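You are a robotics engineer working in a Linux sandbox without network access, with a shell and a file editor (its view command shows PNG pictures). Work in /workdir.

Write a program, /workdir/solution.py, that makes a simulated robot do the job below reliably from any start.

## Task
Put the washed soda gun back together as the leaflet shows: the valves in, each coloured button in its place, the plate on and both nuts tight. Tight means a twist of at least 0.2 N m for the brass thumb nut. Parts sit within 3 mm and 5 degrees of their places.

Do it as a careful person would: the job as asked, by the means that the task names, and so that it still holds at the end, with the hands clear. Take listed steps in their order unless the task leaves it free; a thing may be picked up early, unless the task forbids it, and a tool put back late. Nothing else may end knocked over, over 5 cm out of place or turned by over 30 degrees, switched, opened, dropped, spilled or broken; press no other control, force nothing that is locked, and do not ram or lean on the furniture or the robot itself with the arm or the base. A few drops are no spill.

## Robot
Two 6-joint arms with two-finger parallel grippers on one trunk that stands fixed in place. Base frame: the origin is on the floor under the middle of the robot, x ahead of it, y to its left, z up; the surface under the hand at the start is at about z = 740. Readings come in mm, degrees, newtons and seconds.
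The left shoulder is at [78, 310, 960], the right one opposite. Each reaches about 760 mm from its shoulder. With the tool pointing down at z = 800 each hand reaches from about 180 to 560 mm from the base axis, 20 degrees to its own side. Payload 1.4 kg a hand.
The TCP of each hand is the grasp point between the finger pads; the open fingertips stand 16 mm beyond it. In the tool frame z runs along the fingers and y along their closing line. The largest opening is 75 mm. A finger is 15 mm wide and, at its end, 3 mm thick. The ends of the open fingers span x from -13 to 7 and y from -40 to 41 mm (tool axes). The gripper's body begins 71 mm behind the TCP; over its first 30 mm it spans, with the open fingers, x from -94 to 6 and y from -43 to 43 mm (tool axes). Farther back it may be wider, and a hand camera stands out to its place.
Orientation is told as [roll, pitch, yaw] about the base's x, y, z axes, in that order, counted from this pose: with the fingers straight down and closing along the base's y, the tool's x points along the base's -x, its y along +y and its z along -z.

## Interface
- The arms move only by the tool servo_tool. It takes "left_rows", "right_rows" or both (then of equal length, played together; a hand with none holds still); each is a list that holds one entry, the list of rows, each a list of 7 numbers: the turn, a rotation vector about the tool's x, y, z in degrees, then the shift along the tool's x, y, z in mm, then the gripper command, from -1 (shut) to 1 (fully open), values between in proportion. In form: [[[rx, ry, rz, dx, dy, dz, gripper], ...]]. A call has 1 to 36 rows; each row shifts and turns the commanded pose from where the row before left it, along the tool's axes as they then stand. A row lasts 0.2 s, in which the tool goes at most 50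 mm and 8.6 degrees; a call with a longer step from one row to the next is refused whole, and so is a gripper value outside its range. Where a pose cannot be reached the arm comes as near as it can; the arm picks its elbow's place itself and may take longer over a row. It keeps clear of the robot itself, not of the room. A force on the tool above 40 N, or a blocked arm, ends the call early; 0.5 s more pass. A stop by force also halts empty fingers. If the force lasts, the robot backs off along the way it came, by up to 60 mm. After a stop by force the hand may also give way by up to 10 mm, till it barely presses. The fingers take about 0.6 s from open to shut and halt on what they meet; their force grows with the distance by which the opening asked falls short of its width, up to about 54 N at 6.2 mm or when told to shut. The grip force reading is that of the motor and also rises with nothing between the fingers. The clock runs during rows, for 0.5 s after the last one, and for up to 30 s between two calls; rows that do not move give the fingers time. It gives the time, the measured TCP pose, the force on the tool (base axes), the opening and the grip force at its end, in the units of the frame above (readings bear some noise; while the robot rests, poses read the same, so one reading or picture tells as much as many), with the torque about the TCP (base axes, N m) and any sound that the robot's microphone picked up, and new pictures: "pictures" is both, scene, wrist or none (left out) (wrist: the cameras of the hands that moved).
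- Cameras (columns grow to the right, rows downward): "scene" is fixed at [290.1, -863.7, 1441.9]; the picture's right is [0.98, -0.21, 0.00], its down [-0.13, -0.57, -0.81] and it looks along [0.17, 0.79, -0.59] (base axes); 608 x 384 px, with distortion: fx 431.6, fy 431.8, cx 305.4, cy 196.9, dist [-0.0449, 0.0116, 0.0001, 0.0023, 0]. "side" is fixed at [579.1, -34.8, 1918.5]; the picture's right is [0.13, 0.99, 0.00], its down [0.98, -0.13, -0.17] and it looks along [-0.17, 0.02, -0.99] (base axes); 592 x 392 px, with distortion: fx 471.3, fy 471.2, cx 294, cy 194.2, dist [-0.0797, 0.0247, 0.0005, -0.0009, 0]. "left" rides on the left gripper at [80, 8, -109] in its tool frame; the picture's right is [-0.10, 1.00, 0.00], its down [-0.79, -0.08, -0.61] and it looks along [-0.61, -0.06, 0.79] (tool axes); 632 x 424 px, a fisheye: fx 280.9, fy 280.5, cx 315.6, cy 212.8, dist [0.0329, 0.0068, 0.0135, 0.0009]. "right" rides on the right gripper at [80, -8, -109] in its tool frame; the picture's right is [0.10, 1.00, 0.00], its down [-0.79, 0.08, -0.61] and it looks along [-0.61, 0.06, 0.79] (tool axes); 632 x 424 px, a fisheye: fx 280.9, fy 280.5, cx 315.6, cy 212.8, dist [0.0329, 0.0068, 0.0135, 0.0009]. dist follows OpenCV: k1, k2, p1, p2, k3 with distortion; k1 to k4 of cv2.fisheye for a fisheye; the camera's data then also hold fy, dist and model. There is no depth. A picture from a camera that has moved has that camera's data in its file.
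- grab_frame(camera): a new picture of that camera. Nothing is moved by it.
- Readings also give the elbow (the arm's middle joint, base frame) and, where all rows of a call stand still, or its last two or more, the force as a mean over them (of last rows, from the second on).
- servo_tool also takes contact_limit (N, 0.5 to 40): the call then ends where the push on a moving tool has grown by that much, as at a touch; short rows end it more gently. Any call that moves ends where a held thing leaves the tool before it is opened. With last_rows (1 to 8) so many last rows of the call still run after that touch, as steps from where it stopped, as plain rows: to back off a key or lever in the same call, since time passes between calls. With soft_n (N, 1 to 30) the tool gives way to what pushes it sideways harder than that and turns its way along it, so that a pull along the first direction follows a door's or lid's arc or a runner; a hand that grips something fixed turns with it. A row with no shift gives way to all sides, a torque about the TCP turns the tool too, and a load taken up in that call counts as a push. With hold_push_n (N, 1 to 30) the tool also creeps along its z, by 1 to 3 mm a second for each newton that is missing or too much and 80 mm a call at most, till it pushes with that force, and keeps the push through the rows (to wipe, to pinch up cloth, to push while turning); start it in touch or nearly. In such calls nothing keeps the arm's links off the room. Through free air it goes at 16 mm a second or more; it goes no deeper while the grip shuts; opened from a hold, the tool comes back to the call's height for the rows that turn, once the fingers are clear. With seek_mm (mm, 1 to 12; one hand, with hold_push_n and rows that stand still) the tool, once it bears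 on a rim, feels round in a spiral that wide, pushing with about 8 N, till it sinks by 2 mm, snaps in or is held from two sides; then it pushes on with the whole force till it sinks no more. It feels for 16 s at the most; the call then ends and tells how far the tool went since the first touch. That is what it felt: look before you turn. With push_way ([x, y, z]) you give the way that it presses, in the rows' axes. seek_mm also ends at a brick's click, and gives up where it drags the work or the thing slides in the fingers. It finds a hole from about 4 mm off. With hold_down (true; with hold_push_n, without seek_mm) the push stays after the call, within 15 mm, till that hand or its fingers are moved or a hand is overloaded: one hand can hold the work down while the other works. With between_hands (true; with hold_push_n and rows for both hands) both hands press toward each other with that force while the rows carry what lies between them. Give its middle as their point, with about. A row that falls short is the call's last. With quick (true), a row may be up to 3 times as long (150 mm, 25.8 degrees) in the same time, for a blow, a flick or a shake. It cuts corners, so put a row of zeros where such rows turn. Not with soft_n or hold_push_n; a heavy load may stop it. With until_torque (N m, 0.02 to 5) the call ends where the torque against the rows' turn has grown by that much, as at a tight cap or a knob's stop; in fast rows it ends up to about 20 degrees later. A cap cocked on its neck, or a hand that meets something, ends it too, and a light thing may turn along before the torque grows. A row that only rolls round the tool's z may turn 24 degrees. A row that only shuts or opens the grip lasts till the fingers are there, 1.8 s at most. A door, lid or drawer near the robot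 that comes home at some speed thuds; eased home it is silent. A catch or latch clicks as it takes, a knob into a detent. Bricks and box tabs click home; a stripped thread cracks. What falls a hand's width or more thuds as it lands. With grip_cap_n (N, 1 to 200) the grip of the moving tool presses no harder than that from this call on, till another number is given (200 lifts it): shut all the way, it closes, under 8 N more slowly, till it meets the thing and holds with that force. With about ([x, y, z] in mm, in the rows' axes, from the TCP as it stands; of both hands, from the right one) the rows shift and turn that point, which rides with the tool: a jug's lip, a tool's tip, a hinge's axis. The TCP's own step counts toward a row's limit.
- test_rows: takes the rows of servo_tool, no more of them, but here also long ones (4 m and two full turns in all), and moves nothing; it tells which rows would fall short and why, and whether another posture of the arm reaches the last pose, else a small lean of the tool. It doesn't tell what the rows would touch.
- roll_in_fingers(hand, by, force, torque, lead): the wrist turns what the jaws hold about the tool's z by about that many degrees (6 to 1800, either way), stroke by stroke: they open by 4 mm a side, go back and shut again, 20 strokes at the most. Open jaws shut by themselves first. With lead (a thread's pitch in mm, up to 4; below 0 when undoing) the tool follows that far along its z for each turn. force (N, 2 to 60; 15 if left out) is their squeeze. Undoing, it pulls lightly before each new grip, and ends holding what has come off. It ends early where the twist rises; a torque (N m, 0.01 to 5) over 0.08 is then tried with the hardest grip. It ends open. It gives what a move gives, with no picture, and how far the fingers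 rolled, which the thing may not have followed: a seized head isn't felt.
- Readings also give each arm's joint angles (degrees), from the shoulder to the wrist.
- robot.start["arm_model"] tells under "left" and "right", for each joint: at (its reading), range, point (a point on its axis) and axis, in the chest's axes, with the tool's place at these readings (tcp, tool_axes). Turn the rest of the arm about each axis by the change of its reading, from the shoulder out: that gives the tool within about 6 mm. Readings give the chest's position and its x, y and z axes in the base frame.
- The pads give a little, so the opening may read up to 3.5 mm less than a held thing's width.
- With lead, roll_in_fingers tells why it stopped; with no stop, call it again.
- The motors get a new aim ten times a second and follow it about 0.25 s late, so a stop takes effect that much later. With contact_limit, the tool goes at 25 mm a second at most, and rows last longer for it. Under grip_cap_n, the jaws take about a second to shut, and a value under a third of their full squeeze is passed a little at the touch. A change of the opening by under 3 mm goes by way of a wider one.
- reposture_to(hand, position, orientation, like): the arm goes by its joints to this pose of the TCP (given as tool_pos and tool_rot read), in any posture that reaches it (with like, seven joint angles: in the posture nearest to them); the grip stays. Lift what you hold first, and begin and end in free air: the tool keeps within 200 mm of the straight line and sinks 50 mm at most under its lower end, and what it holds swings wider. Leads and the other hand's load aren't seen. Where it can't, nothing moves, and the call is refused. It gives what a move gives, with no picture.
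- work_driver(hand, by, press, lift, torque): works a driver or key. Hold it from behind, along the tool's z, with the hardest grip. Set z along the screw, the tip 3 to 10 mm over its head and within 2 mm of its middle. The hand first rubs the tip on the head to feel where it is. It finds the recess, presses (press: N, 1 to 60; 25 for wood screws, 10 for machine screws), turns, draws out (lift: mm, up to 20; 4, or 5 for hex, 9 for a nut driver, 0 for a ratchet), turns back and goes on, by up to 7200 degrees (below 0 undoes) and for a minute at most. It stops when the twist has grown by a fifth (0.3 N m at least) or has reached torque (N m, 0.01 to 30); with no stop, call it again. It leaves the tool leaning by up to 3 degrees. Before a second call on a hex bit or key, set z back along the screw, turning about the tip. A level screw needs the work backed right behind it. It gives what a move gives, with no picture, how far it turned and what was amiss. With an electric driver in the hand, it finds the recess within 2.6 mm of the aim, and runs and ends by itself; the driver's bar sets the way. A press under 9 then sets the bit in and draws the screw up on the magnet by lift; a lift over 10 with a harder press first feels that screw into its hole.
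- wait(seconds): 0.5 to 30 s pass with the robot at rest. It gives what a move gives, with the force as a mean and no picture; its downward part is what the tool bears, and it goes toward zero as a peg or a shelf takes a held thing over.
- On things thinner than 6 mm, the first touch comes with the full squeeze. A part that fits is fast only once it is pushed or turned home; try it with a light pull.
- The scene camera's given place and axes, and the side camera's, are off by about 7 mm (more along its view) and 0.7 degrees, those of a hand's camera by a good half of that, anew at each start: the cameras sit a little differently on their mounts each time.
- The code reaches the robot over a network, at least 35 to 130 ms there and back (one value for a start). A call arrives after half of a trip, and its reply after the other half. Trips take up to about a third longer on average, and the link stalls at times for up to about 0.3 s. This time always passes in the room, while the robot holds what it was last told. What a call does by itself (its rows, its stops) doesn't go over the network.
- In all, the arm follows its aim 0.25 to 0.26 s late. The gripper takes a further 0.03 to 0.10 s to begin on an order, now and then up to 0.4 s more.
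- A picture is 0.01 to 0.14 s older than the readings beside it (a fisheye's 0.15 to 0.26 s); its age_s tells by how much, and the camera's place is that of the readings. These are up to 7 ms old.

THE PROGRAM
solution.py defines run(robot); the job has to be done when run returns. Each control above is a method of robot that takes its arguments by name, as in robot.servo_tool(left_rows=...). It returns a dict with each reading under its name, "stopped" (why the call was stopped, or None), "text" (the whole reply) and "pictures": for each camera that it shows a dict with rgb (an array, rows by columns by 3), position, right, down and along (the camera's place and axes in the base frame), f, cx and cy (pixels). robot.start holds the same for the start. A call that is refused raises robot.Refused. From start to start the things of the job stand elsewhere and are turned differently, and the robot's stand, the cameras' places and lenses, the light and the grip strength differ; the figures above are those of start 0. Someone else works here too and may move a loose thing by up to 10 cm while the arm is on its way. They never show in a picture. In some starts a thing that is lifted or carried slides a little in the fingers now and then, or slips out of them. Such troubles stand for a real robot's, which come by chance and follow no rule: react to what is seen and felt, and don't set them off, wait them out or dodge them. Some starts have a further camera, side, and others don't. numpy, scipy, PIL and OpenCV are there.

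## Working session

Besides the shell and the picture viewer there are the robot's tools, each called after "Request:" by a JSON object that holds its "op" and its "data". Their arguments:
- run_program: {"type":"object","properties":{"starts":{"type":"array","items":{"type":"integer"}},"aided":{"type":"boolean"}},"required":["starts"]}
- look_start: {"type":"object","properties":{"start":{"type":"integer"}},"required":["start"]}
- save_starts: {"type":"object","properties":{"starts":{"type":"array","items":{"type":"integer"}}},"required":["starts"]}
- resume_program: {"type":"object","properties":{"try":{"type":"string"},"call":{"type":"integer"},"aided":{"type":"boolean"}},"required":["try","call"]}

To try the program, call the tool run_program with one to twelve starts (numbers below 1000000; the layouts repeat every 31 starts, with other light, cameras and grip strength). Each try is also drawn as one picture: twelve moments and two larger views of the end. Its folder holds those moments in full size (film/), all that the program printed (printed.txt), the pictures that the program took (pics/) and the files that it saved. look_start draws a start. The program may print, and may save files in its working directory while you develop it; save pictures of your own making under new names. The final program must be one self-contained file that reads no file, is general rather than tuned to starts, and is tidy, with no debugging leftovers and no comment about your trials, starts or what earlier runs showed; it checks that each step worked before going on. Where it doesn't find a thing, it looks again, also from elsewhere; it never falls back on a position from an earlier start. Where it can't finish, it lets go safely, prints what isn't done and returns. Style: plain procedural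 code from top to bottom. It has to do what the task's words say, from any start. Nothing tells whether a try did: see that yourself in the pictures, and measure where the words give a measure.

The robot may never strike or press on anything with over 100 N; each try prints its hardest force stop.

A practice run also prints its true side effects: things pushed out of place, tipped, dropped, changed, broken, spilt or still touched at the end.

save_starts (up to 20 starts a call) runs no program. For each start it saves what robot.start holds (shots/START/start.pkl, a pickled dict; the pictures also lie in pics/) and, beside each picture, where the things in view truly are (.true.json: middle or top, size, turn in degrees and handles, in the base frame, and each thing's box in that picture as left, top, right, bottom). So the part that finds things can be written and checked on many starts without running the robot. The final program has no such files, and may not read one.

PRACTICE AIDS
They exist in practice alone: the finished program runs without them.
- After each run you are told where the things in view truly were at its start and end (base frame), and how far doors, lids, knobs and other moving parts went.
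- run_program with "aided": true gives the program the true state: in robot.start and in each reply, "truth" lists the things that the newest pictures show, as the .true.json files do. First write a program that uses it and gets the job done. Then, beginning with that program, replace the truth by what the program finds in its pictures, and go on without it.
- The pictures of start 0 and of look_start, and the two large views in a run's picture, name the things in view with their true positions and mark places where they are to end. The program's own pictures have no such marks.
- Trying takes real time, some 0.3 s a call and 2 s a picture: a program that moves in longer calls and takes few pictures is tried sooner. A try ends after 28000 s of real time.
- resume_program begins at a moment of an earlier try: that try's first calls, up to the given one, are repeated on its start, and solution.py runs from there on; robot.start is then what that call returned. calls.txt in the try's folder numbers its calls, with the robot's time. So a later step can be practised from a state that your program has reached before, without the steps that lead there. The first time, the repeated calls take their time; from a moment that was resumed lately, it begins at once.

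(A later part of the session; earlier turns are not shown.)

```bash
cd /workdir; cat src/e_*.py
```

```text
# ---------------------------------------------------------------- planning grips

# Where each thing is gripped: height on its axis, how far the fingertips pass that, and its width there.
HOLDS = {'valve': (9.5, 3.5, 12), 'button': (3, 5, 17), 'nut': (5, 6, 25), 'plate': (0, 4, 58)}
FLANGE_HOLD, STUD_HOLD = (-7.7, 5, 21), (16, 8, 6)
# Height of each part's middle over the gun's top when it is put on, and how far it slides in on the way there.
SEATING = {'valve': (-3, 16.5), 'button': (10, 8.5), 'plate': (6.5, 19), 'nut': (26, 8)}
# How far from upright each part may be let go and still stand.
STEADY = {'valve': 3, 'button': 18, 'nut': 7, 'plate': 3}
LEANS = np.arange(-40, 51, 5.0)


def pad_point(lean, depth):
    """The point amid the pads that is this much higher than their lowest corner."""
    down = about(Y, lean) @ Z
    tip = np.multiply.outer(1.5 + lean / 10, X) + 16.5 * Z
    lowest = np.maximum(down @ [FINGER_FRONT, 0, 16.5], down @ [-3.5, 0, 16.5])
    return tip + (lowest - (tip * down).sum(-1) - depth)[..., None] * down


def pose_costs(hand, p, R, width, things, headroom=40):
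    """How awkward each of these poses is to come down to; infinite where it cannot be done."""
    room = np.minimum(joints_at(hand, p, R)[1], joints_at(hand, p + headroom * Z, R)[1])
    costs, fine = np.full(len(p), np.inf), np.flatnonzero(room > 3)
    balls = hand_balls(hand, width)
    for rise in (0, RISE / 2, RISE):
        crowd = crowding(balls, p[fine] + rise * Z, R[fine], things)
        costs[fine] = np.where(crowd < 0.72, (costs[fine] if rise else 8 / room[fine]) + crowd ** 2, np.inf)
        fine = fine[crowd < 0.72]
    return costs


def grip_poses(part, heading, lean):
    """For hands that point these ways: the tool's poses, the part's axis once the jaws have squared it, and its width."""
    kind, R = part['kind'], attitude(heading, lean)
    height, depth, width = FLANGE_HOLD if kind == 'button' and tilt_of(part) > 135 else HOLDS[kind]
    axis = part['R'][:, 2] @ R
    endwise = np.abs(axis[..., 1:2]) > 0.8
    contact = part['p'] + height * part['R'][:, 2] * ~endwise
    depth = np.minimum(depth, contact[..., 2] - ground_at(part['p']) - 1.8) if kind != 'plate' else depth
    squared = unit(axis * np.where(endwise, Y, X + Z))
    width = np.where(endwise[..., 0], np.ptp(SOLIDS[kind][:, 2:4]), width)
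    return contact - rotated(R, pad_point(lean, depth)), R, squared, width


def ways_to_hold(hand, part, things):
    """All grips that this hand can take on a loose part, the handiest first."""
    plate = part['kind'] == 'plate'
    heading, lean = combinations(bearing(part['R'][:, 0 if plate else 2]) + np.arange(0, 360, 180 if plate else 10), LEANS)
    p, R, axis, width = grip_poses(part, heading, lean)
    askew = angle_between(rotated(R, axis), part['R'][:, 2])
    opening = np.minimum(width + 12 + askew / 2, 75)
    costs = np.full(len(p), np.inf)
    for wide in np.unique(np.ceil(opening[askew < 22] / 4) * 4):
        alike = (askew < 22) & (np.ceil(opening / 4) * 4 == wide)
        costs[alike] = pose_costs(hand, p[alike], R[alike], wide, things)
    costs += (askew / 12) ** 2 + (joints_at(hand, p, R)[0][:, 5] / 90) ** 2 + np.abs(axis[:, 1])
    return [dict(hand=hand, heading=heading[k], lean=lean[k], p=p[k], R=R[k], axis=axis[k], width=width[k],
                 opening=opening[k], middle=(part['p'] - p[k]) @ R[k], cost=costs[k])
            for k in np.argsort(costs) if costs[k] < np.inf]


def distinct_grips(part):
    """The handiest grip of each hand for each way in which the part can sit in the fingers."""
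    grips = {}
    for hand in HANDS:
        for grip in ways_to_hold(hand, part, obstacles([part])):
            along = grip['R'][:, 0] @ part['R'][:, 2] > 0 and tilt_of(part) > 15
            grips.setdefault((hand, grip['lean'], along, round(grip['axis'][1])), grip)
    return list(grips.values())


def seated(seat):
    """A part as it stands when it has been put on this seat."""
    return new_thing(seat['kind'], place_on(job.gun, seat['place'] + SEATING[seat['kind']][0] * Z), job.gun['R'])


def ways_to_seat(grip, part, seat):
    """Tool axes that bring a gripped part to its seat on the gun, with their costs."""
    lean = np.degrees(np.arctan2(-grip['axis'][0], -grip['axis'][2]))
    if abs(grip['axis'][1]) > 0.5 or not -20 <= lean <= 32:
        return np.eye(3)[None], np.array([np.inf])
    R = job.gun['R'] @ attitude(np.arange(0, 360, 180 if part['kind'] == 'plate' else 10), lean)
    p = seated(seat)['p'] - R @ grip['middle']
    costs = pose_costs(grip['hand'], p, R, grip['width'] + 5, obstacles([part]), SEATING[part['kind']][1] + 45)
    return R, costs + ((lean - 8) / 14) ** 2 + (joints_at(grip['hand'], p, R)[0][:, 5] / 90) ** 2


def plan_seating(part, seat):
    """The best way to take a part straight to its seat, as its cost, the grip and the tool's axes there."""
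    best = np.inf, None, None
    for grip in distinct_grips(part):
        R, costs = ways_to_seat(grip, part, seat)
        if grip['cost'] + costs.min() < best[0]:
            best = grip['cost'] + costs.min(), grip, R[costs.argmin()]
    return best


def from_shoulders(points):
    return np.array([length((points - SHOULDER[hand])[..., :2]) for hand in HANDS])


def free_spots(part, shunned):
    """Places to set a part down, with their costs: flat, in the open and near a hand that also reaches the gun."""
    x, y = combinations(np.arange(300, 520, 20.0), np.arange(-420, 420, 20.0))
    spots, size = np.c_[x, y, 0 * x + 780], RADIUS[part['kind']]
    grounds = np.array([ground_at(spots + (size + 12) * way) for way in axes_at(90, 45)])
    spots[:, 2] = ground_at(spots)
    gaps = [distance_to(one, spots + 10 * Z) for one in job.loose if one is not part]
    gaps += [distance_to(gun, spots + 10 * Z) - 45 for gun in [job.gun, *shunned]]
    gap = np.min(gaps, axis=0) - size
    reach = np.maximum(from_shoulders(spots) - 430, 0) + np.maximum(330 - from_shoulders(spots), 0)
    reach += 2 * np.maximum(from_shoulders(job.gun['p']) - 530, 0)[:, None] * (not shunned)
    costs = (reach.min(0) / 40) ** 2 + np.maximum(70 - gap, 0) / 20 + np.maximum(360 - x, 0) / 30 + 2 * (spots[:, 2] < BOARD - 3)
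    fine = (np.abs(grounds - spots[:, 2]).max(0) < 1) & (spots[:, 2] < BOARD + 3) & (gap > 15)
    fine &= (((spots - job.board['p']) @ job.board['R'])[:, 1] > -150) & (distance_to(job.board, spots) < 60)
    return spots[fine], costs[fine]


def can_be_raised(part, middles, axes):
    """Tells for places of a lying part whether a hand can take it so that it stands up when the hand leans the other way."""
    both = attitude(bearing(axes) + 180, 45), attitude(bearing(axes), -40)
    return np.any([pose_costs(hand, middles + 11 * Z, R, 40, obstacles([part])) < 2.5 for hand in HANDS for R in both], axis=0)


def way_to_set_down(grip, part, upright, spots, spot_costs):
    """How to set a gripped part down on its foot or its side: the cost, the tool's axes and the place of the part."""
    kind, hand = part['kind'], grip['hand']
    tilts = angle_between(attitude(0, LEANS) @ grip['axis'], Z)
    amiss = tilts / STEADY[kind] if upright else np.abs(tilts - LYING_TILT.get(kind, np.inf)) / 28
    merit = 2 * amiss + (LEANS / 70) ** 2
    if amiss[merit.argmin()] > 1 or not len(spots):
        return np.inf, None, None
    handy = np.argsort(spot_costs + np.maximum(from_shoulders(spots)[HANDS.index(hand)] - 430, 0) / 40)[:80:3]
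    k, heading = combinations(handy, np.arange(-120, 121, 20))
    R = attitude(heading, LEANS[merit.argmin()] + 0 * heading)
    axes = R @ grip['axis']
    middles = spots[k] + resting_height(kind, axes[0]) * Z
    p = middles - R @ grip['middle']
    costs = pose_costs(hand, p + Z, R, grip['width'] + 14, obstacles([part]))
    costs += merit.min() + spot_costs[k] + (joints_at(hand, p, R)[0][:, 5] / 90) ** 2
    costs += 0 if upright else np.where(can_be_raised(part, middles, axes), 50, 70 if tilt_of(part) > 135 else np.inf)
    return costs.min(), R[costs.argmin()], middles[costs.argmin()]


def plan_relay(part, shunned=()):
    """The best grip to stand a part on a free spot or, failing that, to lay it there so that it can then be stood up."""
    spots, best = free_spots(part, shunned), (np.inf, None)
    grips = sorted(distinct_grips(part), key=lambda grip: grip['cost'])
    for upright in (True, False) if tilt_of(part) > 15 else (True,):
        for grip in grips:
            if grip['cost'] + 50 * (not upright) < best[0]:
                best = min(best, (grip['cost'] + way_to_set_down(grip, part, upright, *spots)[0], grip), key=lambda way: way[0])
    return best[1]


# ---------------------------------------------------------------- planning where the gun goes
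# The gun is too heavy to carry. Eased up by one stud it trails after the hand like a cart; places
# and directions on the table are complex numbers here.

TRAIL = {0: 140.0, 1: -70.0}


def flat(points):
    return points[..., 0] + 1j * points[..., 1]


def gap_to_gun(centre, way, points):
    """How far points on the table are from the gun's foot, for each of its poses."""
    local = (points - centre[..., None]) / way[..., None]
    return np.hypot(np.maximum(np.abs(local.real - 25) - 123, 0), np.maximum(np.abs(local.imag) - 45, 0))


def trailed(stud, pulls):
    """The gun's places and directions after each 10 mm by which a stud is drawn these ways."""
    start, end = flat(place_on(job.gun, [STUDS[stud], TRAIL[stud] * X]))
    centres, ways = [], []
    for step in range(25):
        head = start + 10 * step * pulls
        way = (end - head) / np.abs(end - head) * np.sign(TRAIL[stud])
        end = head + way * (TRAIL[stud] - STUDS[stud, 0])
        centres, ways = centres + [head - way * STUDS[stud, 0]], ways + [way]
    return np.array(centres), np.array(ways)


def corridors(part):
    """Some ways to a part as if the gun were not there, each as the low balls of the hand: places and radii."""
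    grips = [grip for hand in HANDS for grip in ways_to_hold(hand, part, obstacles([part, job.gun, *job.gun['riders']]))]
    found = []
    for grip in grips[::len(grips) // 12 + 1]:
        balls = hand_balls(grip['hand'], grip['opening'])[::-1]
        balls = np.vstack([balls[:13], balls[13::6]])
        low = place_on(grip, balls[:, :3])[:, 2] - balls[:, 3] < GUN_TOP + 25
        found.append((flat(place_on(grip, balls[low, :3])), balls[low, 3]))
    return found


def gun_costs(centre, way, ways_in, plate_hands):
    """How unhandy the gun is at these poses for the hands, and how many of the ways to each part it bars."""
    reach = np.array([np.abs(centre - flat(SHOULDER[hand])) for hand in HANDS])
    for_plate = np.max([joints_at(hand, np.stack([centre.real, centre.imag, 0 * way.real + GUN_TOP + 75], -1),
                                  attitude(np.angle(way, deg=True) + flip, 15))[1] for hand in plate_hands for flip in (0, 180)], axis=0)
    cost = np.maximum(reach.min(0) - 470, 0) / 8 + np.maximum(reach.max(0) - 500, 0) / 25 + np.maximum(15 - for_plate, 0) / 2
    corners = centre[..., None] + way[..., None] * np.array([-98 + 45j, -98 - 45j, 148 + 45j, 148 - 45j])
    on_board = (corners - flat(job.board['p'])) / flat(job.board['R'][:, 0])
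    cost += 0.5 * (on_board.imag.max(-1) > 160) + 9 * (on_board.imag.min(-1) < -150) + np.maximum(420 - centre.real, 0) / 10
    barred = [np.all([(gap_to_gun(centre, way, places) - radii).min(-1) < 10 for places, radii in ways], axis=0)
              if ways else centre != centre for ways in ways_in]
    return cost, np.stack(barred, -1)


def grips_on_stud(stud, shift):
    """The best hand and tool axes to draw a stud this far, with their cost."""
    heading, lean = combinations(np.arange(-90, 91, 15), np.arange(10, 51, 10.0))
    R, best = attitude(heading, lean), (np.inf, None, None)
    p = place_on(job.gun, STUDS[stud] + STUD_HOLD[0] * Z) - rotated(R, pad_point(lean, STUD_HOLD[1]))
    for hand in HANDS:
        costs = pose_costs(hand, p, R, 22, obstacles()) + (lean / 30) ** 2 + (joints_at(hand, p, R)[0][:, 5] / 50) ** 2
        costs[np.minimum(joints_at(hand, p + shift, R)[1], joints_at(hand, p + 2 * RISE * Z, R)[1]) < 8] = np.inf
        best = (costs.min(), hand, (heading[costs.argmin()], lean[costs.argmin()])) if costs.min() < best[0] else best
    return best


def plan_drag():
    """The pull that makes the gun handiest, if one is worth it: stud, shift, the gun's poses and the parts in its way."""
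    parts = [part for part in job.loose if part is not job.plate]
    ways_in = [corridors(part) for part in parts]
    plate_hands = [hand for hand in HANDS if any(job.plate is one for one in job.loose)
                   and any(0 <= grip['lean'] <= 25 for grip in ways_to_hold(hand, job.plate, [ROBOT, job.board]))] or HANDS
    fixed = [place_on(job.board, top_outline(solid, 15)[:, :3]) for solid in SOLIDS['board'][1:]]
    fixed += [place_on(part, top_outline(SOLIDS['plate'][0], 15)[:, :3]) for part in job.loose if part is job.plate]
    pulls, options = np.exp(1j * np.radians(np.arange(0, 360, 15))), []
    for stud in (0, 1):
        centre, way = trailed(stud, pulls)
        cost, barred = gun_costs(centre, way, ways_in, plate_hands)
        gaps = gap_to_gun(centre, way, flat(np.array([part['p'] for part in parts]))) - [RADIUS[part['kind']] for part in parts]
        swept = np.logical_or.accumulate(gaps < np.minimum(gaps[0, 0] - 3, 15))
        now = cost[0, 0] + 8 * barred[0, 0].sum()
        cost += 8 * (barred & ~swept).sum(-1) + 0.7 * swept.sum(-1) + 1.5 + 0.7 * stud + np.arange(25)[:, None] / 25
        gaps = gap_to_gun(centre, way, flat(np.vstack(fixed)))
        cost[np.logical_or.accumulate((gaps < np.minimum(gaps[0, 0] - 1, 18)).any(-1)) | (swept & barred[0, 0]).any(-1)] = np.inf
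        cost[:2] = cost[:, (pulls / way[0]).real * np.sign(TRAIL[stud]) > 0.3] = np.inf
        options += [(cost[k, i], stud, 10 * k * np.array([pulls[i].real, pulls[i].imag, 0]), centre[:k + 1, i], way[:k + 1, i], swept[k, i])
                    for k, i in zip(*np.nonzero(cost < now - job.drags - 3 * len(job.gun['riders'])))]
    trace('gun cost', now, 'barred', barred[0, 0].sum(), 'options', len(options))  #DEV
    for cost, stud, shift, centres, ways, swept in sorted(options, key=lambda option: option[0])[:150]:
        if grips_on_stud(stud, shift)[0] < np.inf:
            poses = [new_thing('gun', [c.real, c.imag, GUN_TOP], about(Z, np.angle(w, deg=True))) for c, w in zip(centres, ways)]
            trace('drag', cost, stud, shift, 'to', poses[-1]['p'], bearing(poses[-1]['R'][:, 0]), 'blockers', swept.sum())  #DEV
            return stud, shift, poses[::-2], [part for part, hit in zip(parts, swept) if hit]
    return None
```

```bash
cd /workdir; sed -n 1,330p src/f_*.py
```

```text
# ---------------------------------------------------------------- getting to know the table

# Where the left hand first looks from: x, y, z, heading, lean. The right hand does so mirrored.
SURVEY = [(290, 330, 980, 0, 5), (440, 330, 970, 0, 12), (450, 100, 970, -20, 12), (300, 100, 980, -20, 5)]
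# Each colour as red over green, green over blue and brightness, all as logarithms.
HUES = {'blue': (-0.54, -0.46, -0.24), 'brown': (0.45, 0.26, -0.74), 'yellow': (0.22, 1.11, -0.37),
        'green': (-0.78, 0.60, -0.43), 'red': (1.18, 0.02, -0.18), 'orange': (0.64, 0.80, -0.06)}
EVERYWHERE, ATTEMPTS = 1000, 7
ATTEMPTS = 3  #DEV
# A nut runs down this many degrees, 1 mm a turn, and is taken to be tight at this twist in N m.
THREAD, TIGHT = 2160, 0.4


def begin(robot):
    job.robot, job.reply, job.hand, job.held, job.grip, job.gun, job.loose = robot, robot.start, 'left', None, None, None, []
    job.offsets, job.lag = {hand: np.zeros(6) for hand in HANDS}, {hand: np.zeros(3) for hand in HANDS}
    job.command, job.width, job.mount, job.drags = {}, {}, {}, 0
    for hand in HANDS:
        job.command[hand], job.width[hand] = read_joints(robot.start, hand), min(75, robot.start[hand + '_width'])
        (p, R), picture = tool_pose(hand, job.command[hand]), robot.start['pictures'][hand]
        axes = turn(turn_of(np.array([picture['right'], picture['down'], picture['along']]).T))
        job.mount[hand] = dict(p=(picture['position'] - p) @ R, R=R.T @ axes)
        # Rows count from the commanded pose, which is known only once it has been given outright.
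        robot.reposture_to(hand=hand, position=list(robot.start[hand + '_tool_pos']),
                           orientation=list(robot.start[hand + '_tool_rot']), like=list(robot.start[hand + '_joint angles']))


def overview(hand):
    """Views of the hand's half of the table from high up."""
    side = np.sign(SHOULDER[hand][1])
    views = [follow(hand, [joints_for(hand, np.array([x, side * y, z]), attitude(side * heading, lean))], 8, picture=True)
             for x, y, z, heading, lean in SURVEY]
    follow(hand, [PARKED[hand]])
    return views


def calibrate(views, reaches):
    doubts = [[30, 30, 0.1, 0.05, 0.05, 8], [5, 5, 0.5, 0.2, 0.2, 5], [5, 5, 2, 0.5, 0.5, 5]]
    shares = adjust(views, [job.board, job.plate, job.gun], doubts, reaches, calibrate=True)
    trace('calibrate', shares, 'gun', job.gun['p'], bearing(job.gun['R'][:, 0]), job.offsets)  #DEV


def survey():
    """Looks the table over with both hands, finds everything on it and calibrates arms and cameras on the large things."""
    views, boards = [], []
    follow('right', [PARKED['right']])
    for hand in HANDS:
        own = overview(hand)
        find_mount(hand, own + [new_view(hand, job.robot.start)])
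        boards.append(find_board(hand, own))
        views += own
    job.board = max(boards, key=lambda found: found[1])[0]
    adjust(views, [job.board], [30, 30, 0.1, 0.05, 0.05, 8], (20, 14, 10, 7, 5, 4, 3), calibrate=True)
    job.plate, job.gun = locate('plate', views, BOARD + 14, 2.5), locate('gun', views, GUN_TOP, 2.0)
    fit_gun(views, [])
    calibrate(views, (4, 3, 2, 2, 1.5))
    job.leaflet, job.loose, job.focus = find_leaflet(views), [job.plate], job.gun['p']
    job.wall = new_thing('wall', place_on(job.board, -790 * X), job.board['R'])
    look_round(views, likely_spots([study(view) for view in views], job.board['p'], EVERYWHERE), job.board['p'], EVERYWHERE, 12)
    calibrate(views, (14, 10, 7, 5, 4, 3, 2, 2, 1.5))
    fit_gun(views, [])
    calibrate(views, (5, 4, 3, 2, 2, 1.5))
    find_parts(views, job.board['p'], EVERYWHERE)


def fit_gun(views, guesses):
    """Fits the gun, with all that is on it, from where it was and from these guesses, each also end for end and a port off."""
    fitted, shares = [], []
    for guess in [job.gun] + guesses:
        for angle, slide in zip(*combinations((0, 180), (0, -28, 28))):
            gun = dict(job.gun, riders=[dict(rider) for rider in job.gun['riders']])
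            shift_thing(gun, place_on(guess, slide * X) - gun['p'], guess['R'] @ about(Z, angle) @ gun['R'].T)
            share = adjust(views, [gun], [8, 8, 2, 1.2, 1.2, 6], (12, 8, 5, 3, 2))[0]
            ends = adjust(views, [new_thing('gun ends', gun['p'], gun['R'])], [1, 1, 1, 0.3, 0.3, 0.5], (3, 2), [gun])[0]
            fitted, shares = fitted + [gun], shares + [share + 0.5 * ends]
    best = fitted[int(np.argmax(shares))]
    shift_thing(job.gun, best['p'] - job.gun['p'], best['R'] @ job.gun['R'].T)
    trace('fit gun', np.array(shares), job.gun['p'], bearing(job.gun['R'][:, 0]), true_near(views[-1], 'gun', job.gun['p']))  #DEV


def look_round(views, spots, centre, radius, count):
    """Adds close views of what has been seen least round a place, above all of these spots."""
    grid = table_grid(30.0).reshape(-1, 3)
    grid = grid[(length((grid - centre)[:, :2]) < radius) & may_hold_part(grid)]
    points = np.vstack([grid, *spots])
    worth = np.r_[0.15 * np.exp(-distance_to(job.board, grid) / 50), 8 / (8 + np.arange(len(spots)))]
    apart = length(points[:, None] - points)
    seen = sum((sight_weights(view, points) ** 2 for view in views), 0 * worth)
    for _ in range(count if len(points) else 0):
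        need = worth * np.exp(-2 * seen)
        k = (need * (np.exp(-(apart / 90) ** 2) @ need)).argmax()
        view = look_at(points[k], 185, [view for view in views if sight_weights(view, points[k:k + 1])[0] > 0.5])
        trace('look round', points[k], need[k], view and (view['hand'], length(view['eye'] - points[k])))  #DEV
        seen += 0.5 * np.exp(-(apart[k] / 40) ** 2) + (sight_weights(view, points) ** 2 if view else 0)
        views += [view] if view else []


def find_parts(views, centre, radius):
    """Finds the lacking parts round a place; while any still lack, it looks again and is content with less."""
    for least in (0.45, 0.4, 0.33):
        spots = gather(views, centre, radius, least)
        if not lacking():
            return
        look_round(views, spots, centre, radius, 4)
    gather(views, centre, radius, FAINT)
    gather(views, job.gun['p'], 130, 0.4, GUN_TOP + 15 - BOARD)


def looks_at(point, distance):
    views = []
    for _ in range(2):
        views += filter(None, [look_at(point, distance, views)])
    if not views:
        raise Trouble('there is no good place to look from')
    return views


def refind_gun():
    views = looks_at(job.gun['p'] + 30 * Z, 210)
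    fit_gun(views, [locate('gun', views, GUN_TOP, 2.0)])
    refind_board(views + [view for view in [look_at(place_on(job.board, RACK_HOLES.mean(0)), 230)] if view])
    return views


def refind_board(views):
    """The board lies loose and may have slid, with all that stands on it."""
    board, doubts, reaches = dict(job.board), [15, 15, 0.1, 0.05, 0.05, 2], (40, 28, 20, 14, 10, 7, 4, 3)
    share = adjust(views, [board], doubts, reaches, [job.gun])[0]
    if share < 0.25:
        park(job.hand)
        views = overview('left') + overview('right')
        board = locate('board', views, BOARD, 8)
        share = adjust(views, [board], doubts, reaches, [job.gun])[0]
    trace('board moved', board['p'] - job.board['p'], turn_of(board['R'] @ job.board['R'].T), share, len(views))  #DEV
    if share > 0.25 and length(board['p'] - job.board['p']) > 7:
        job.board['riders'] = [part for part in job.loose if ground_at(part['p']) > BOARD - 3]
        shift_thing(job.board, board['p'] - job.board['p'], board['R'] @ job.board['R'].T)
        job.board['riders'] = []


def refind_plate():
    views = looks_at(job.plate['p'] + 10 * Z, 260)
    guesses = [locate('plate', views, top, 2.5) for top in (BOARD + 14, BOARD + 5, TABLE + 5)]
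    shares = [adjust(views, [guess], [5, 5, 3, 4, 4, 5], (7, 5, 3, 2, 1.5), [job.gun])[0] for guess in guesses]
    job.plate.update(guesses[int(np.argmax(shares))])
    trace('refind plate', shares, job.plate['p'], tilt_of(job.plate))  #DEV


def loose(kind):
    return [part for part in job.loose if part['kind'] == kind]


def forget(part):
    job.loose = [one for one in job.loose if one is not part]


def part_on(seat):
    return next((part for part in job.gun['riders'] if part['seat'] is seat), None)


def parts_for(seat):
    """The loose parts that suit a seat; the buttons are first shared out among the open colours as fits best."""
    parts = loose(seat['kind'])
    if seat['kind'] != 'button':
        return parts
    colours = [one['colour'] for one in SEATS if 'colour' in one and not part_on(one)]
    misfit = np.array([[length((part['hue'] - HUES[name]) / [0.1, 0.12, 0.35]) for part in parts] for name in colours])
    rows, columns = linear_sum_assignment(misfit.reshape(len(colours), -1) ** 2)
    return [parts[k] for row, k in zip(rows, columns)
            if colours[row] == seat['colour'] and (len(parts) == len(colours) or misfit[row, k] < 2.5)]


# ---------------------------------------------------------------- keeping things in sight

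def sight_part(view, part, span):
    """Fits a resting part in a close view; raises Trouble if it is gone or not as the plan took it to be."""
    if part is job.plate:
        fitted = dict(part)
        share = adjust([view], [fitted], [span, span, 1, 0.5, 0.5, 3], np.geomspace(1.5 * span, 1.5, 8), obstacles([part]))[0]
        trace('plate', fitted['p'], share, true_near(view, 'plate', part['p']))  #DEV
        if share < 0.4:
            raise Trouble('the plate is not where it was')
        return part.update(fitted)
    views, others, axis = [study(view)], [job.board, job.gun], part['R'][:, 2]
    for other in job.loose:
        if 0 < length(other['p'] - part['p']) < 60 and other is not job.plate:
            blot_out(views, other)
    turns = np.arange(-4 * span, 4 * span + 1, span) if 15 < tilt_of(part) < 165 else [0]
    found = polish(views, best_match(views, [dict(part, R=about(Z, a) @ part['R']) for a in turns], span, 1, others), others)
    reverse = best_match(views, [dict(found, R=swing(Z, -found['R'][:, 2]))], 5, 1, others)
    trace('sight', found['kind'], found['p'], 'moved', found['p'] - part['p'], 'tilt', tilt_of(found), found['score'], 'reverse', reverse['score'], true_near(view, part['kind'], part['p']))  #DEV
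    if found['score'] < max(FAINT, reverse['score'] - 0.03):
        raise Trouble('a %s is not as it was' % part['kind'])
    part.update(found)


def sight_gun(view):
    """Fits the gun in a close view; where the plate in the hand covers it, the little that shows only trims its place."""
    was = job.gun['p']  #DEV
    held = [job.held] if job.held else []
    if job.held is job.plate and length((job.plate['p'] - job.gun['p'])[:2]) < 25:
        share = adjust([view], [job.gun], [0.7, 0.7, 0.4, 0.1, 0.1, 0.25], (3, 2.5, 2, 1.5), held)[0]
        trace('gun under plate', job.gun['p'] - was, share)  #DEV
        return
    share = adjust([view], [job.gun], [4, 4, 2, 0.7, 0.7, 2], (14, 10, 7, 5, 3.5, 2.5, 2, 1.5), held)[0]
    trace('gun', job.gun['p'], 'moved', job.gun['p'] - was, 'tilt', tilt_of(job.gun), share)  #DEV
    if share < 0.2:
        raise Trouble('the gun is not where it was')


def carry_with(pose):
    job.held.update(p=place_on(pose, job.grip['p']), R=pose['R'] @ job.grip['R'])


def note_grip(pose):
    job.grip.update(p=(job.held['p'] - pose['p']) @ pose['R'], R=pose['R'].T @ job.held['R'])


def sight_held(view, search=False):
    """Fits the part in the fingers; a search in free air also finds one that has slid or swung there."""
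    part, across = job.held, view['R'][:, 1]
    was, share = job.grip['p'], 0  #DEV
    if view['width'] < 4:
        raise Trouble('the %s has left the fingers' % part['kind'])
    carry_with(view)
    if part is job.plate:
        guesses = [dict(part, R=about(across, a) @ part['R']) for a in (0, -6, 6, -13, 13, -22, 22)]
        shares = [adjust([view], [one], [3, 1, 3, 1, 4, 1], (10, 6, 4, 2.5, 1.5), [job.gun], axes=view['R'])[0] for one in guesses]
        part.update(guesses[int(np.argmax(shares))])
        share = max(shares)  #DEV
    else:
        if search:
            search_held(view, across)
        adjust([view], [part], [0.5, 0.3, 0.5, 0.5, 0.8 + search, 0.5], (2, 1.5), [job.gun], axes=view['R'])
    note_grip(view)
    trace('held', job.grip['p'], 'axis', job.grip['R'][:, 2], 'moved', job.grip['p'] - was, share, 'at', part['p'], true_near(view, part['kind'], part['p']))  #DEV


def search_held(view, across):
    """A picture does not tell the part's distance, so one that has moved since it was first seen is taken to have sunk."""
    part, views = job.held, [study(view)]
    plane = unit(np.cross(across, part['p'] - view['eye'])), 0.1 * across
    here = best_match(views, [part], 1 if 'seen' in job.grip else 3, 0.5, plane=plane)
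    moved = best_match(views, [dict(part, R=about(across, a) @ part['R']) for a in (0, -10, 10, -20, 20, -35, 35)],
                       9, 0.6, plane=(Z if 'seen' in job.grip else plane[0], plane[1]))
    trace('held scores', here['score'], moved['score'], length(moved['p'] - part['p']), length(turn_of(moved['R'] @ part['R'].T)))  #DEV
    part.update(moved if moved['score'] > max(0.3, here['score'] + 0.15) else here)
    job.grip['seen'] = True


def presence(views, part):
    """How clearly studied views show a part on its seat, or None if they cannot tell."""
    others = [job.gun] + [one for one in job.gun['riders'] if one is not part]
    seen = max(likeness(view, part, np.zeros((1, 3)), others)[1][0] for view in views)
    return best_match(views, [part], 1.5, 0.75, others)['score'] if seen > 0.25 else None


# ---------------------------------------------------------------- handling

def centre_jaws(hand, shift):
    """Moves the jaws sideways by rolling the wrist, which follows small steps best."""
    goal, short = joints_of(hand)[5] + shift / np.radians(WRIST_TO_TCP[0]), 0
    for _ in range(4):
        before, short = short, goal - joints_of(hand)[5]
        if abs(short) < 0.5:
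            break
        start = commanded(hand)[5] if before * short > 0 else goal - short + np.sign(short) * PLAY[5]
        follow(hand, [np.r_[commanded(hand)[:5], start + short]])


def shut_on(hand, width):
    set_opening(hand, 0)
    if not width - 4.5 < job.reply[hand + '_width'] < width + 3:
        raise Trouble('the fingers did not shut on the thing as they should')


def take(part, grip):
    """Grips a loose part and lifts it."""
    hand, facing = grip['hand'], 0 if part is job.plate else 2
    offset, job.focus = grip['heading'] - bearing(part['R'][:, facing]), part['p']
    sight_part(travel(hand, grip['p'] + 40 * Z, grip['R'], grip['opening']), part, 12)
    for _ in range(4):
        heading = offset + bearing(part['R'][:, facing]) if part is job.plate or 15 < tilt_of(part) < 165 else grip['heading']
        p, R, axis, width = grip_poses(part, heading, grip['lean'])
        lower(hand, p, R)
        view = look(hand)
        sight_part(view, part, 5)
        miss = grip_poses(part, heading, grip['lean'])[0] - view['p']
        trace('take miss', miss)  #DEV
        if abs(miss[2]) < 2 and length(miss[:2]) < 3:
            break
    centre_jaws(hand, miss @ view['R'][:, 1])
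    shut_on(hand, width)
    forget(part)
    pose, sign = pose_of(hand), np.sign(part['R'][:, 1] @ R[:, 1])
    R = np.array([np.cross(sign * Y, axis), sign * Y, axis]).T if part is job.plate else swing(Z, axis)
    job.held, job.grip = part, dict(hand=hand, p=(part['p'] - pose['p']) @ pose['R'] * [1, 0, 1], R=R, width=width,
                                    origin=(pose['R'], part['p']))
    sight_held(lift(hand, 35), True)


def let_go(gap):
    """Opens the fingers this far on each side and lifts the hand off; returns the view from there."""
    hand, width = job.grip['hand'], job.grip['width']
    job.held = job.grip = None
    follow(hand, [joints_of(hand)] * 2, width + 2 * gap)
    return lift(hand, 35)


def set_down(shunned=()):
    """Sets the held part down on a free spot, upright if it can be, or else where it was taken from."""
    part, hand = job.held, job.grip['hand']
    grip, spots = dict(job.grip, axis=job.grip['R'][:, 2], middle=job.grip['p']), free_spots(part, shunned)
    cost, R, place = min((way_to_set_down(grip, part, upright, *spots) for upright in (True, False)), key=lambda way: way[0])
    R, place = (R, place) if cost < np.inf else job.grip['origin']
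    trace('set down', cost, place, angle_between(R @ grip['axis'], Z))  #DEV
    travel(hand, place - R @ job.grip['p'] + 45 * Z, R)
    axis = R @ job.grip['R'][:, 2]
    if angle_between(axis, Z) < STEADY[part['kind']] + 3:
        R, axis = swing(axis, Z) @ R, Z
    p = np.r_[place[:2], ground_at(place) + resting_height(part['kind'], axis)] - R @ job.grip['p']
    lower(hand, p + 8 * Z, R, 2.5)
    follow(hand, descent(hand, p - 3.5 * Z, R))
    carry_with(pose_of(hand))
    if part is not job.plate:
        rests = Z if angle_between(axis, Z) < 25 else about(Z, bearing(axis)) @ about(Y, LYING_TILT[part['kind']]) @ Z
        part.update(part_at(part['kind'], part['p'], rests, ground_at(place)))
    job.loose.append(part)
```

```bash
cd /workdir; sed -n 331,640p src/f_*.py; cat dev/hook.py; cat lg
```

```text
    sight_part(let_go(7), part, 12)


def relay(part, shunned=()):
    """Brings a part to where it is handier."""
    grip, job.focus = plan_relay(part, shunned), part['p']
    if not grip:
        raise Trouble('a %s is out of reach' % part['kind'])
    trace('RELAY', part['kind'], part['p'], tilt_of(part), grip['hand'], grip['heading'], grip['lean'])  #DEV
    take(part, grip)
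    set_down(shunned)


def squared(R):
    """Tool axes near these with which the held part stands as it must on the gun."""
    up = job.gun['R'][:, 2]
    R = swing(R @ job.grip['R'][:, 2], up) @ R
    twist = (bearing(R @ job.grip['R'][:, 0] @ job.gun['R']) + 90) % 180 - 90 if job.held is job.plate else 0
    return about(up, -twist) @ R


def off_seat(seat):
    """Looks at gun and held part; returns how far the part's foot is from where it belongs, and the line of sight to it."""
    view = look(job.grip['hand'])
    sight_held(view)
    sight_gun(view)
    foot = SOLIDS[seat['kind']][0, 2] * Z
    off = place_on(job.held, foot) - place_on(seated(seat), foot)
    trace('off seat', off @ view['R'][:, :2], 'over entry', off[2] - SEATING[seat['kind']][1], 'tilt', angle_between(job.held['R'][:, 2], job.gun['R'][:, 2]), 'yaw', bearing(job.held['R'][:, 0] @ job.gun['R']))  #DEV
    return off, unit(job.held['p'] - view['eye'])


def tool_over(seat, R, height):
    """The tool's pose, near these axes, with the held part square over its seat by this much."""
    R = squared(R)
    p = place_on(seated(seat), height * Z) - R @ job.grip['p']
    if joints_at(job.grip['hand'], p + 10 * Z, R)[1] < 0.5 or angle_between(R[:, 2], -Z) > 42:
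        raise Trouble('the %s sits badly in the fingers' % seat['kind'])
    return p, R


def press_home(seat, R):
    """Pushes the held part on, gently at first; tells whether it got to its seat, and where its foot is."""
    hand = job.grip['hand']
    for force in (3, 7):
        home, R = tool_over(seat, R, -1)
        home = home + job.lag[hand]
        path = line(hand, pose_of(hand)['p'] + job.lag[hand], home, R, 4)
        follow(hand, path + [joints_for(hand, home, R, -push * Z) for push in (force / 2, force, force)])
        off, sight = off_seat(seat)
        aside, high = off @ unit(np.cross(sight, Z)), off @ unit(Z - sight * sight[2])
        trace('home', force, 'aside', aside, 'high', high, 'along', off @ sight)  #DEV
        if abs(aside) < 2 and -3.5 < high < 1.6 and abs(off @ sight) < 8 and angle_between(job.held['R'][:, 2], job.gun['R'][:, 2]) < 6:
            return True, off, sight
    return False, off, sight


def approach(seat, R):
    """Brings the held part over its seat and fits both; the plate, which hides the gun from there, stops beside it first."""
    hand, (p, R) = job.grip['hand'], tool_over(seat, R, SEATING[seat['kind']][1] + 28)
    aside = R[:, 1] * 55 * (seat['kind'] == 'plate')
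    view = travel(hand, max(p + aside, p - aside, key=lambda place: min(joints_at(hand, place, R)[1], 30)), R)
    sight_held(view, True)
    sight_gun(view)
    lower(hand, *tool_over(seat, R, SEATING[seat['kind']][1] + 8), 4)


def put_on(seat, R):
    """Slides the held part onto its seat, aiming anew by the pictures whenever it lands on the rim."""
    hand, part, depth = job.grip['hand'], job.held, SEATING[seat['kind']][1]
    approach(seat, R)
    off, sight = off_seat(seat)
    for dither in (0, 0, 0, 0, 0.8, -0.8, 0, 0, 1.5, -1.5, 0, 0, 2.2, -2.2, 0):
        p, R = tool_over(seat, R, depth - 8)
        p = p + dither * unit(sight * [1, 1, 0])
        follow(hand, descent(hand, p, R, RISE + 5))
        trace('put', dither, 'arm miss', (p - pose_of(hand)['p']) @ about(Z, joints_of(hand)[0]))  #DEV
        learn_lag(hand, (p - pose_of(hand)['p']) * [1, 1, 0])
        off, sight = off_seat(seat)
        if off[2] < depth - 2:
            home, off, sight = press_home(seat, R)
            if home:
                return leave_on(seat)
        # On the rim the foot's height is known, and that tells how far from the camera a small part truly is.
        if abs(off[2] - depth) < 6.5 and part is not job.plate:
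            part['p'] = part['p'] - 0.8 * sight * (off[2] - depth) / sight[2]
            note_grip(pose_of(hand))
        lift(hand, 8 + max(0, depth - off[2]), False)
        if part is job.plate:
            approach(seat, R)
    raise Trouble('the %s does not go on' % seat['kind'])


def leave_on(seat):
    """Lets the held part go on its seat and makes sure that it stays there."""
    part = job.held
    view = let_go(2.5 if part['kind'] == 'button' else 5)
    part.update(seated(seat), seat=seat)
    job.gun['riders'].append(part)
    sight_gun(view)
    check = new_thing(part['kind'], part['p'], part['R'])  #DEV
    share = adjust([view], [check], [0.3, 0.3, 4, 1, 1, 1], (6, 4, 2.5, 1.5), [job.gun], axes=job.gun['R'])[0]  #DEV
    trace('seated', (check['p'] - part['p']) @ job.gun['R'], share, true_near(view, part['kind'], part['p']), true_near(view, 'gun', part['p']))  #DEV


def turn_round(hand, pivot, p, R, angles, rise=0):
    return [joints_for(hand, pivot + about(Z, a) @ (p - pivot) + rise * Z, about(Z, a) @ R) for a in angles]


def plan_strokes(nut):
    """The hand, lean and run of headings that turn a nut furthest in one stroke."""
    best, headings = (-np.inf,), np.arange(150, -151, -10.0)
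    for hand in HANDS:
        for lean in (5, 10, 15, 20, 25, 30):
            R = attitude(headings, lean + 0 * headings)
            joints, room = joints_at(hand, nut['p'] + 5 * Z - R @ pad_point(np.array(lean), 9) + 15 * Z, R)
            fine = np.flatnonzero((room > 12) & (np.abs(joints[:, 5]) < 85))
            for run in np.split(fine, np.flatnonzero(np.diff(fine) > 1) + 1):
                if len(run) > 2 and len(run) - lean / 5 > best[0]:
                    best = len(run) - lean / 5, hand, lean, headings[run]
    if len(best) == 1:
        raise Trouble('the nut is out of reach')
    return best[1:]


def stroke(hand, nut, p, R, sweep):
    """Turns the gripped nut clockwise, in smaller steps once the thread may run out; tells how far, and if it is tight."""
    done, twist = 0, 0
    while done < sweep and twist < TIGHT:
        step = min(sweep - done, 5 if twist > TIGHT / 2 else 10 if nut['turned'] + done > THREAD - 200 else 40)
        follow(hand, turn_round(hand, nut['p'], p, R, -np.linspace(done, done + step, 2 + int(step / 7))[1:]))
        done, twist = done + step, job.reply[hand + '_moment'][2]
        if job.reply[hand + '_width'] < 20:
            raise Trouble('the fingers have slipped off the nut')
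    trace('stroke', done, 'turned', nut['turned'] + done, 'twist', twist)  #DEV
    return done, twist >= TIGHT


def screw_down(seat):
    """Turns a nut down stroke by stroke, till it holds against a twist well over the one that is asked for."""
    nut = part_on(seat)
    hand, lean, headings = plan_strokes(nut)
    R = attitude(headings[0], lean)
    trace('strokes', hand, lean, headings[[0, -1]])  #DEV
    sight_gun(travel(hand, nut['p'] + 50 * Z, R, 38))
    while nut.setdefault('turned', 0) < 2 * THREAD:
        nut['p'] = seated(seat)['p'] - min(nut['turned'], THREAD) / 360 * Z
        p = nut['p'] + 5 * Z - R @ pad_point(np.array(lean), 9)
        lower(hand, p, R, 2.5, 20)
        shut_on(hand, 25)
        done, nut['tight'] = stroke(hand, nut, p, R, headings[0] - headings[-1])
        nut['turned'] += done
        follow(hand, [joints_of(hand)])
        set_opening(hand, 38)
        if nut['tight']:
            view = lift(hand, 40)
            trace('tight', true_near(view, 'nut', nut['p']))  #DEV
            return
        follow(hand, turn_round(hand, nut['p'], p, R, np.arange(-done, 0, 15), 20))
    raise Trouble('the nut does not get tight')


def rocking(hand, p, R, pad, stud, way, start, end):
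    """A stretch of the pull on a stud; it rocks the gun from side to side, so that its feet climb the board's edge."""
    axes, path = trailed(stud, flat(way)[None])[1][:, 0], []
    for far in np.arange(start, end + 2, 4):
        axis, sway = axes[min(24, int(far / 10))], np.sin(far * np.pi / 20)
        axis = np.array([axis.real, axis.imag, 0])
        foot, rock = (p + R @ pad + far * way) * [1, 1, 0] + BOARD * Z, about(axis, 4 * sway)
        force = 13 * Z + 4 * way + 5 * sway * np.cross(axis, Z)
        path.append(joints_for(hand, foot + rock @ (p + far * way - foot), rock @ R, force, pad))
    return path


def drag_gun(stud, shift):
    """Eases the gun up by a stud, within the hand's payload, and draws it along the table."""
    _, hand, (heading, lean) = grips_on_stud(stud, shift)
    R, pad, way = attitude(heading, lean), pad_point(lean, STUD_HOLD[1]), unit(shift)
    sight_gun(travel(hand, place_on(job.gun, STUDS[stud] + STUD_HOLD[0] * Z) - R @ pad + 35 * Z, R, 22))
    p = place_on(job.gun, STUDS[stud] + STUD_HOLD[0] * Z) - R @ pad
    lower(hand, p, R, 2)
    shut_on(hand, STUD_HOLD[2])
    follow(hand, [joints_for(hand, p, R, share * (13 * Z + 4 * way), pad) for share in np.linspace(0.1, 1, 8)]
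           + rocking(hand, p, R, pad, stud, way, 0, length(shift)))
    short = (p + shift - pose_of(hand)['p']) @ way
    if short > 12:
        follow(hand, rocking(hand, p, R, pad, stud, way, length(shift), length(shift) + min(short, 35)))
    here = np.r_[pose_of(hand)['p'][:2], p[2]]
    trace('dragged', here - p, 'of', shift)  #DEV
    follow(hand, [joints_for(hand, here, R, share * 13 * Z, pad) for share in np.linspace(1, 0, 8)])
    here = pose_of(hand)['p']
    follow(hand, [joints_for(hand, here, R)] * 2)
    set_opening(hand, 26)
    axis = trailed(stud, flat(unit(here - p))[None])[1][min(24, round(length(here - p) / 10)), 0]
    axes = about(Z, np.angle(axis, deg=True))
    shift_thing(job.gun, (here + R @ pad - axes @ STUDS[stud] - job.gun['p']) * [1, 1, 0], axes @ job.gun['R'].T)
    view = lift(hand, 40)
    trace('gun guess', job.gun['p'], bearing(job.gun['R'][:, 0]), true_near(view, 'gun', p))  #DEV
    refind_gun()


# ---------------------------------------------------------------- the job

def make_room():
    """Draws the gun to where both hands can work on it and it bars no part, first moving what is in its way."""
    for _ in range(16):
        plan = plan_drag()
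        if not plan:
            return
        stud, shift, poses, in_the_way = plan
        for part in in_the_way:
            relay(part, poses)
        job.drags += 1
        drag_gun(stud, shift)


def fit(seat):
    """Puts a part on its seat; a part that lies or is far off is first stood up nearby."""
    for _ in range(5):
        if not parts_for(seat):
            raise Trouble('the %s is not in sight' % seat['kind'])
        part = min(parts_for(seat), key=lambda part: from_shoulders(part['p']).min() + 3 * tilt_of(part))
        _, grip, R = plan_seating(part, seat)
        if grip:
            trace('FIT', seat['name'].replace(' ', '_'), part['p'], grip['hand'], grip['heading'], grip['lean'])  #DEV
            take(part, grip)
            return put_on(seat, R)
        relay(part)
    raise Trouble('the %s does not come to stand within reach' % seat['kind'])


def get_clear():
    """Lets go of what is not to be carried, raises the hand that moved last and sets down what it holds."""
    hand = job.hand
    if job.held and job.reply[hand + '_width'] < 4:
        if job.held is job.plate:
            job.plate.update(p=np.r_[pose_of(hand)['p'][:2], BOARD + 2.5])
            job.loose.append(job.plate)
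        job.held = job.grip = None
    if not job.held and job.width[hand] == 0:
        set_opening(hand, job.reply[hand + '_width'] + 12)
    if pose_of(hand)['p'][2] < GUN_TOP + 70:
        lift(hand, 35, False)
    if job.held:
        set_down()


def recover():
    """After trouble, finds anew whatever may have moved round the hand and the last part, and then all that still lacks."""
    places = np.array([pose_of(job.hand)['p'], job.focus]) * [1, 1, 0] + (BOARD + 10) * Z
    get_clear()
    refind_gun()
    if loose('plate') and length(job.plate['p'] - places).min() < 170:
        refind_plate()
    job.loose, views = [part for part in job.loose if part is job.plate or length(part['p'] - places).min() > 110], []
    for place, radius, count in ((places[0], 150, 4), (places[1], 150, 4), (places[0], EVERYWHERE, 10)):
        if lacking():
            look_round(views, [place], place, radius, count)
            find_parts(views, place, radius)


def steps_left():
    """What is still to be done, in the leaflet's order: name, step and seat."""
    steps = []
    for seat in SEATS:
        steps += [(seat['name'], fit, seat)] * (not part_on(seat))
        if seat['kind'] == 'nut' and not (part_on(seat) or {}).get('tight'):
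            steps.append(('tightening ' + seat['name'], screw_down, seat))
    return steps


def work():
    """Does step after step; after trouble it puts things in order and tries again."""
    troubles, orderly, roomy = [], True, False
    while steps_left():
        name = steps_left()[0][0]
        try:
            if not orderly:
                recover()
            if not roomy:
                make_room()
            orderly = roomy = True
            name, step, seat = steps_left()[0]
            trace('STEP', name)  #DEV
            step(seat)
        except Trouble as trouble:
            print('%s: %s' % (name, trouble))
            troubles, orderly, roomy = troubles + [name], False, False
            if troubles.count(name) == ATTEMPTS:
                return


def run(robot):
    begin(robot)
    try:
        survey()
        work()
    except Trouble as trouble:
        print('while looking the table over: %s' % trouble)
    for step in (get_clear, lambda: park('left'), lambda: park('right')):
        try:
            step()
        except Trouble as trouble:
            print('while clearing the hands: %s' % trouble)
    print('not done: ' + ', '.join(step[0] for step in steps_left()) if steps_left() else 'done')


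# ---- development hooks
import pickle as _pickle, builtins as _b, time as _time, os as _os, sys as _sys
np.set_printoptions(precision=2, suppress=True, linewidth=200)
cv2.setNumThreads(1)
_n = [0]
def trace(*a):
    with open('log.txt', 'a') as f:
        _b.print('%.0f/%.0f' % (getattr(job, 'reply', {}).get('clock', 0), _time.process_time()), *[round(float(x), 2) if isinstance(x, (float, np.floating)) else x for x in a], file=f)
def print(*a):
    _b.print(*a); trace('PRINT', *a)
_calls = [0]
def said(hand, goal, rows, stopped):
    r = job.reply; _calls[0] += 1
    p = tool_pose(hand, joints_of(hand))[0]
    trace('  .', _calls[0], hand[0], rows, p.round(1), 'off', (p - tool_pose(hand, goal)[0]).round(1), 'F', r[hand + '_contact_force'], 'Mz', r[hand + '_moment'][2], 'w', r[hand + '_width'], stopped or '',
          *[(k, r[k]) for k in r if not k.startswith(('left_', 'right_', 'chest', 'stopped', 'text', 'clock', 'truth', 'pictures')) and 'joints allow' not in k])
_new_view = new_view
def _bare(t): return t and {k: ([_bare(r) for r in v] if k == 'riders' else v) for k, v in t.items() if k != 'views'}
def new_view(hand, reply):
    v = _new_view(hand, reply); _n[0] += 1; v['n'] = _n[0]; v['truth'] = reply.get('truth')
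    _os.makedirs('views', exist_ok=True)
    state = {k: getattr(job, k, None) for k in ('offsets', 'mount', 'board', 'plate', 'gun', 'leaflet', 'wall', 'drags', 'loose', 'held', 'grip', 'lag', 'command', 'width')}
    state['call'] = _calls[0]
    _pickle.dump((dict(v, rgb=cv2.imencode('.png', v['rgb'], [cv2.IMWRITE_PNG_COMPRESSION, 1])[1]), state), open('views/%03d.pkl' % _n[0], 'wb'))
    trace('  view', _n[0])
    return v
def true_near(view, kind, p):
    T = [t for t in view.get('truth') or [] if {'gun': 'body', 'button': 'gun button'}.get(kind, kind) in t['name']]
    if not T: return None
    t = min(T, key=lambda t: length(np.array(t['centre']) - p))
    return t['name'][:6], t['centre'], 'tilt', t.get('tilt'), 'yaw', t.get('yaw')
#!/bin/bash
# lg run_start from to [pattern-to-drop]
awk -F/ -v a=$2 -v b=$3 '$1>=a && $1<=b' runs/$1/log.txt | awk '/  view /{v=$NF; next} {print "v" v, $0}' | grep -v "${4:- \. }" | sed 's/  */ /g; s/\[ /[/g; s/ \]/]/g; s/np.float64//g' | cut -c1-${W:-190}
```

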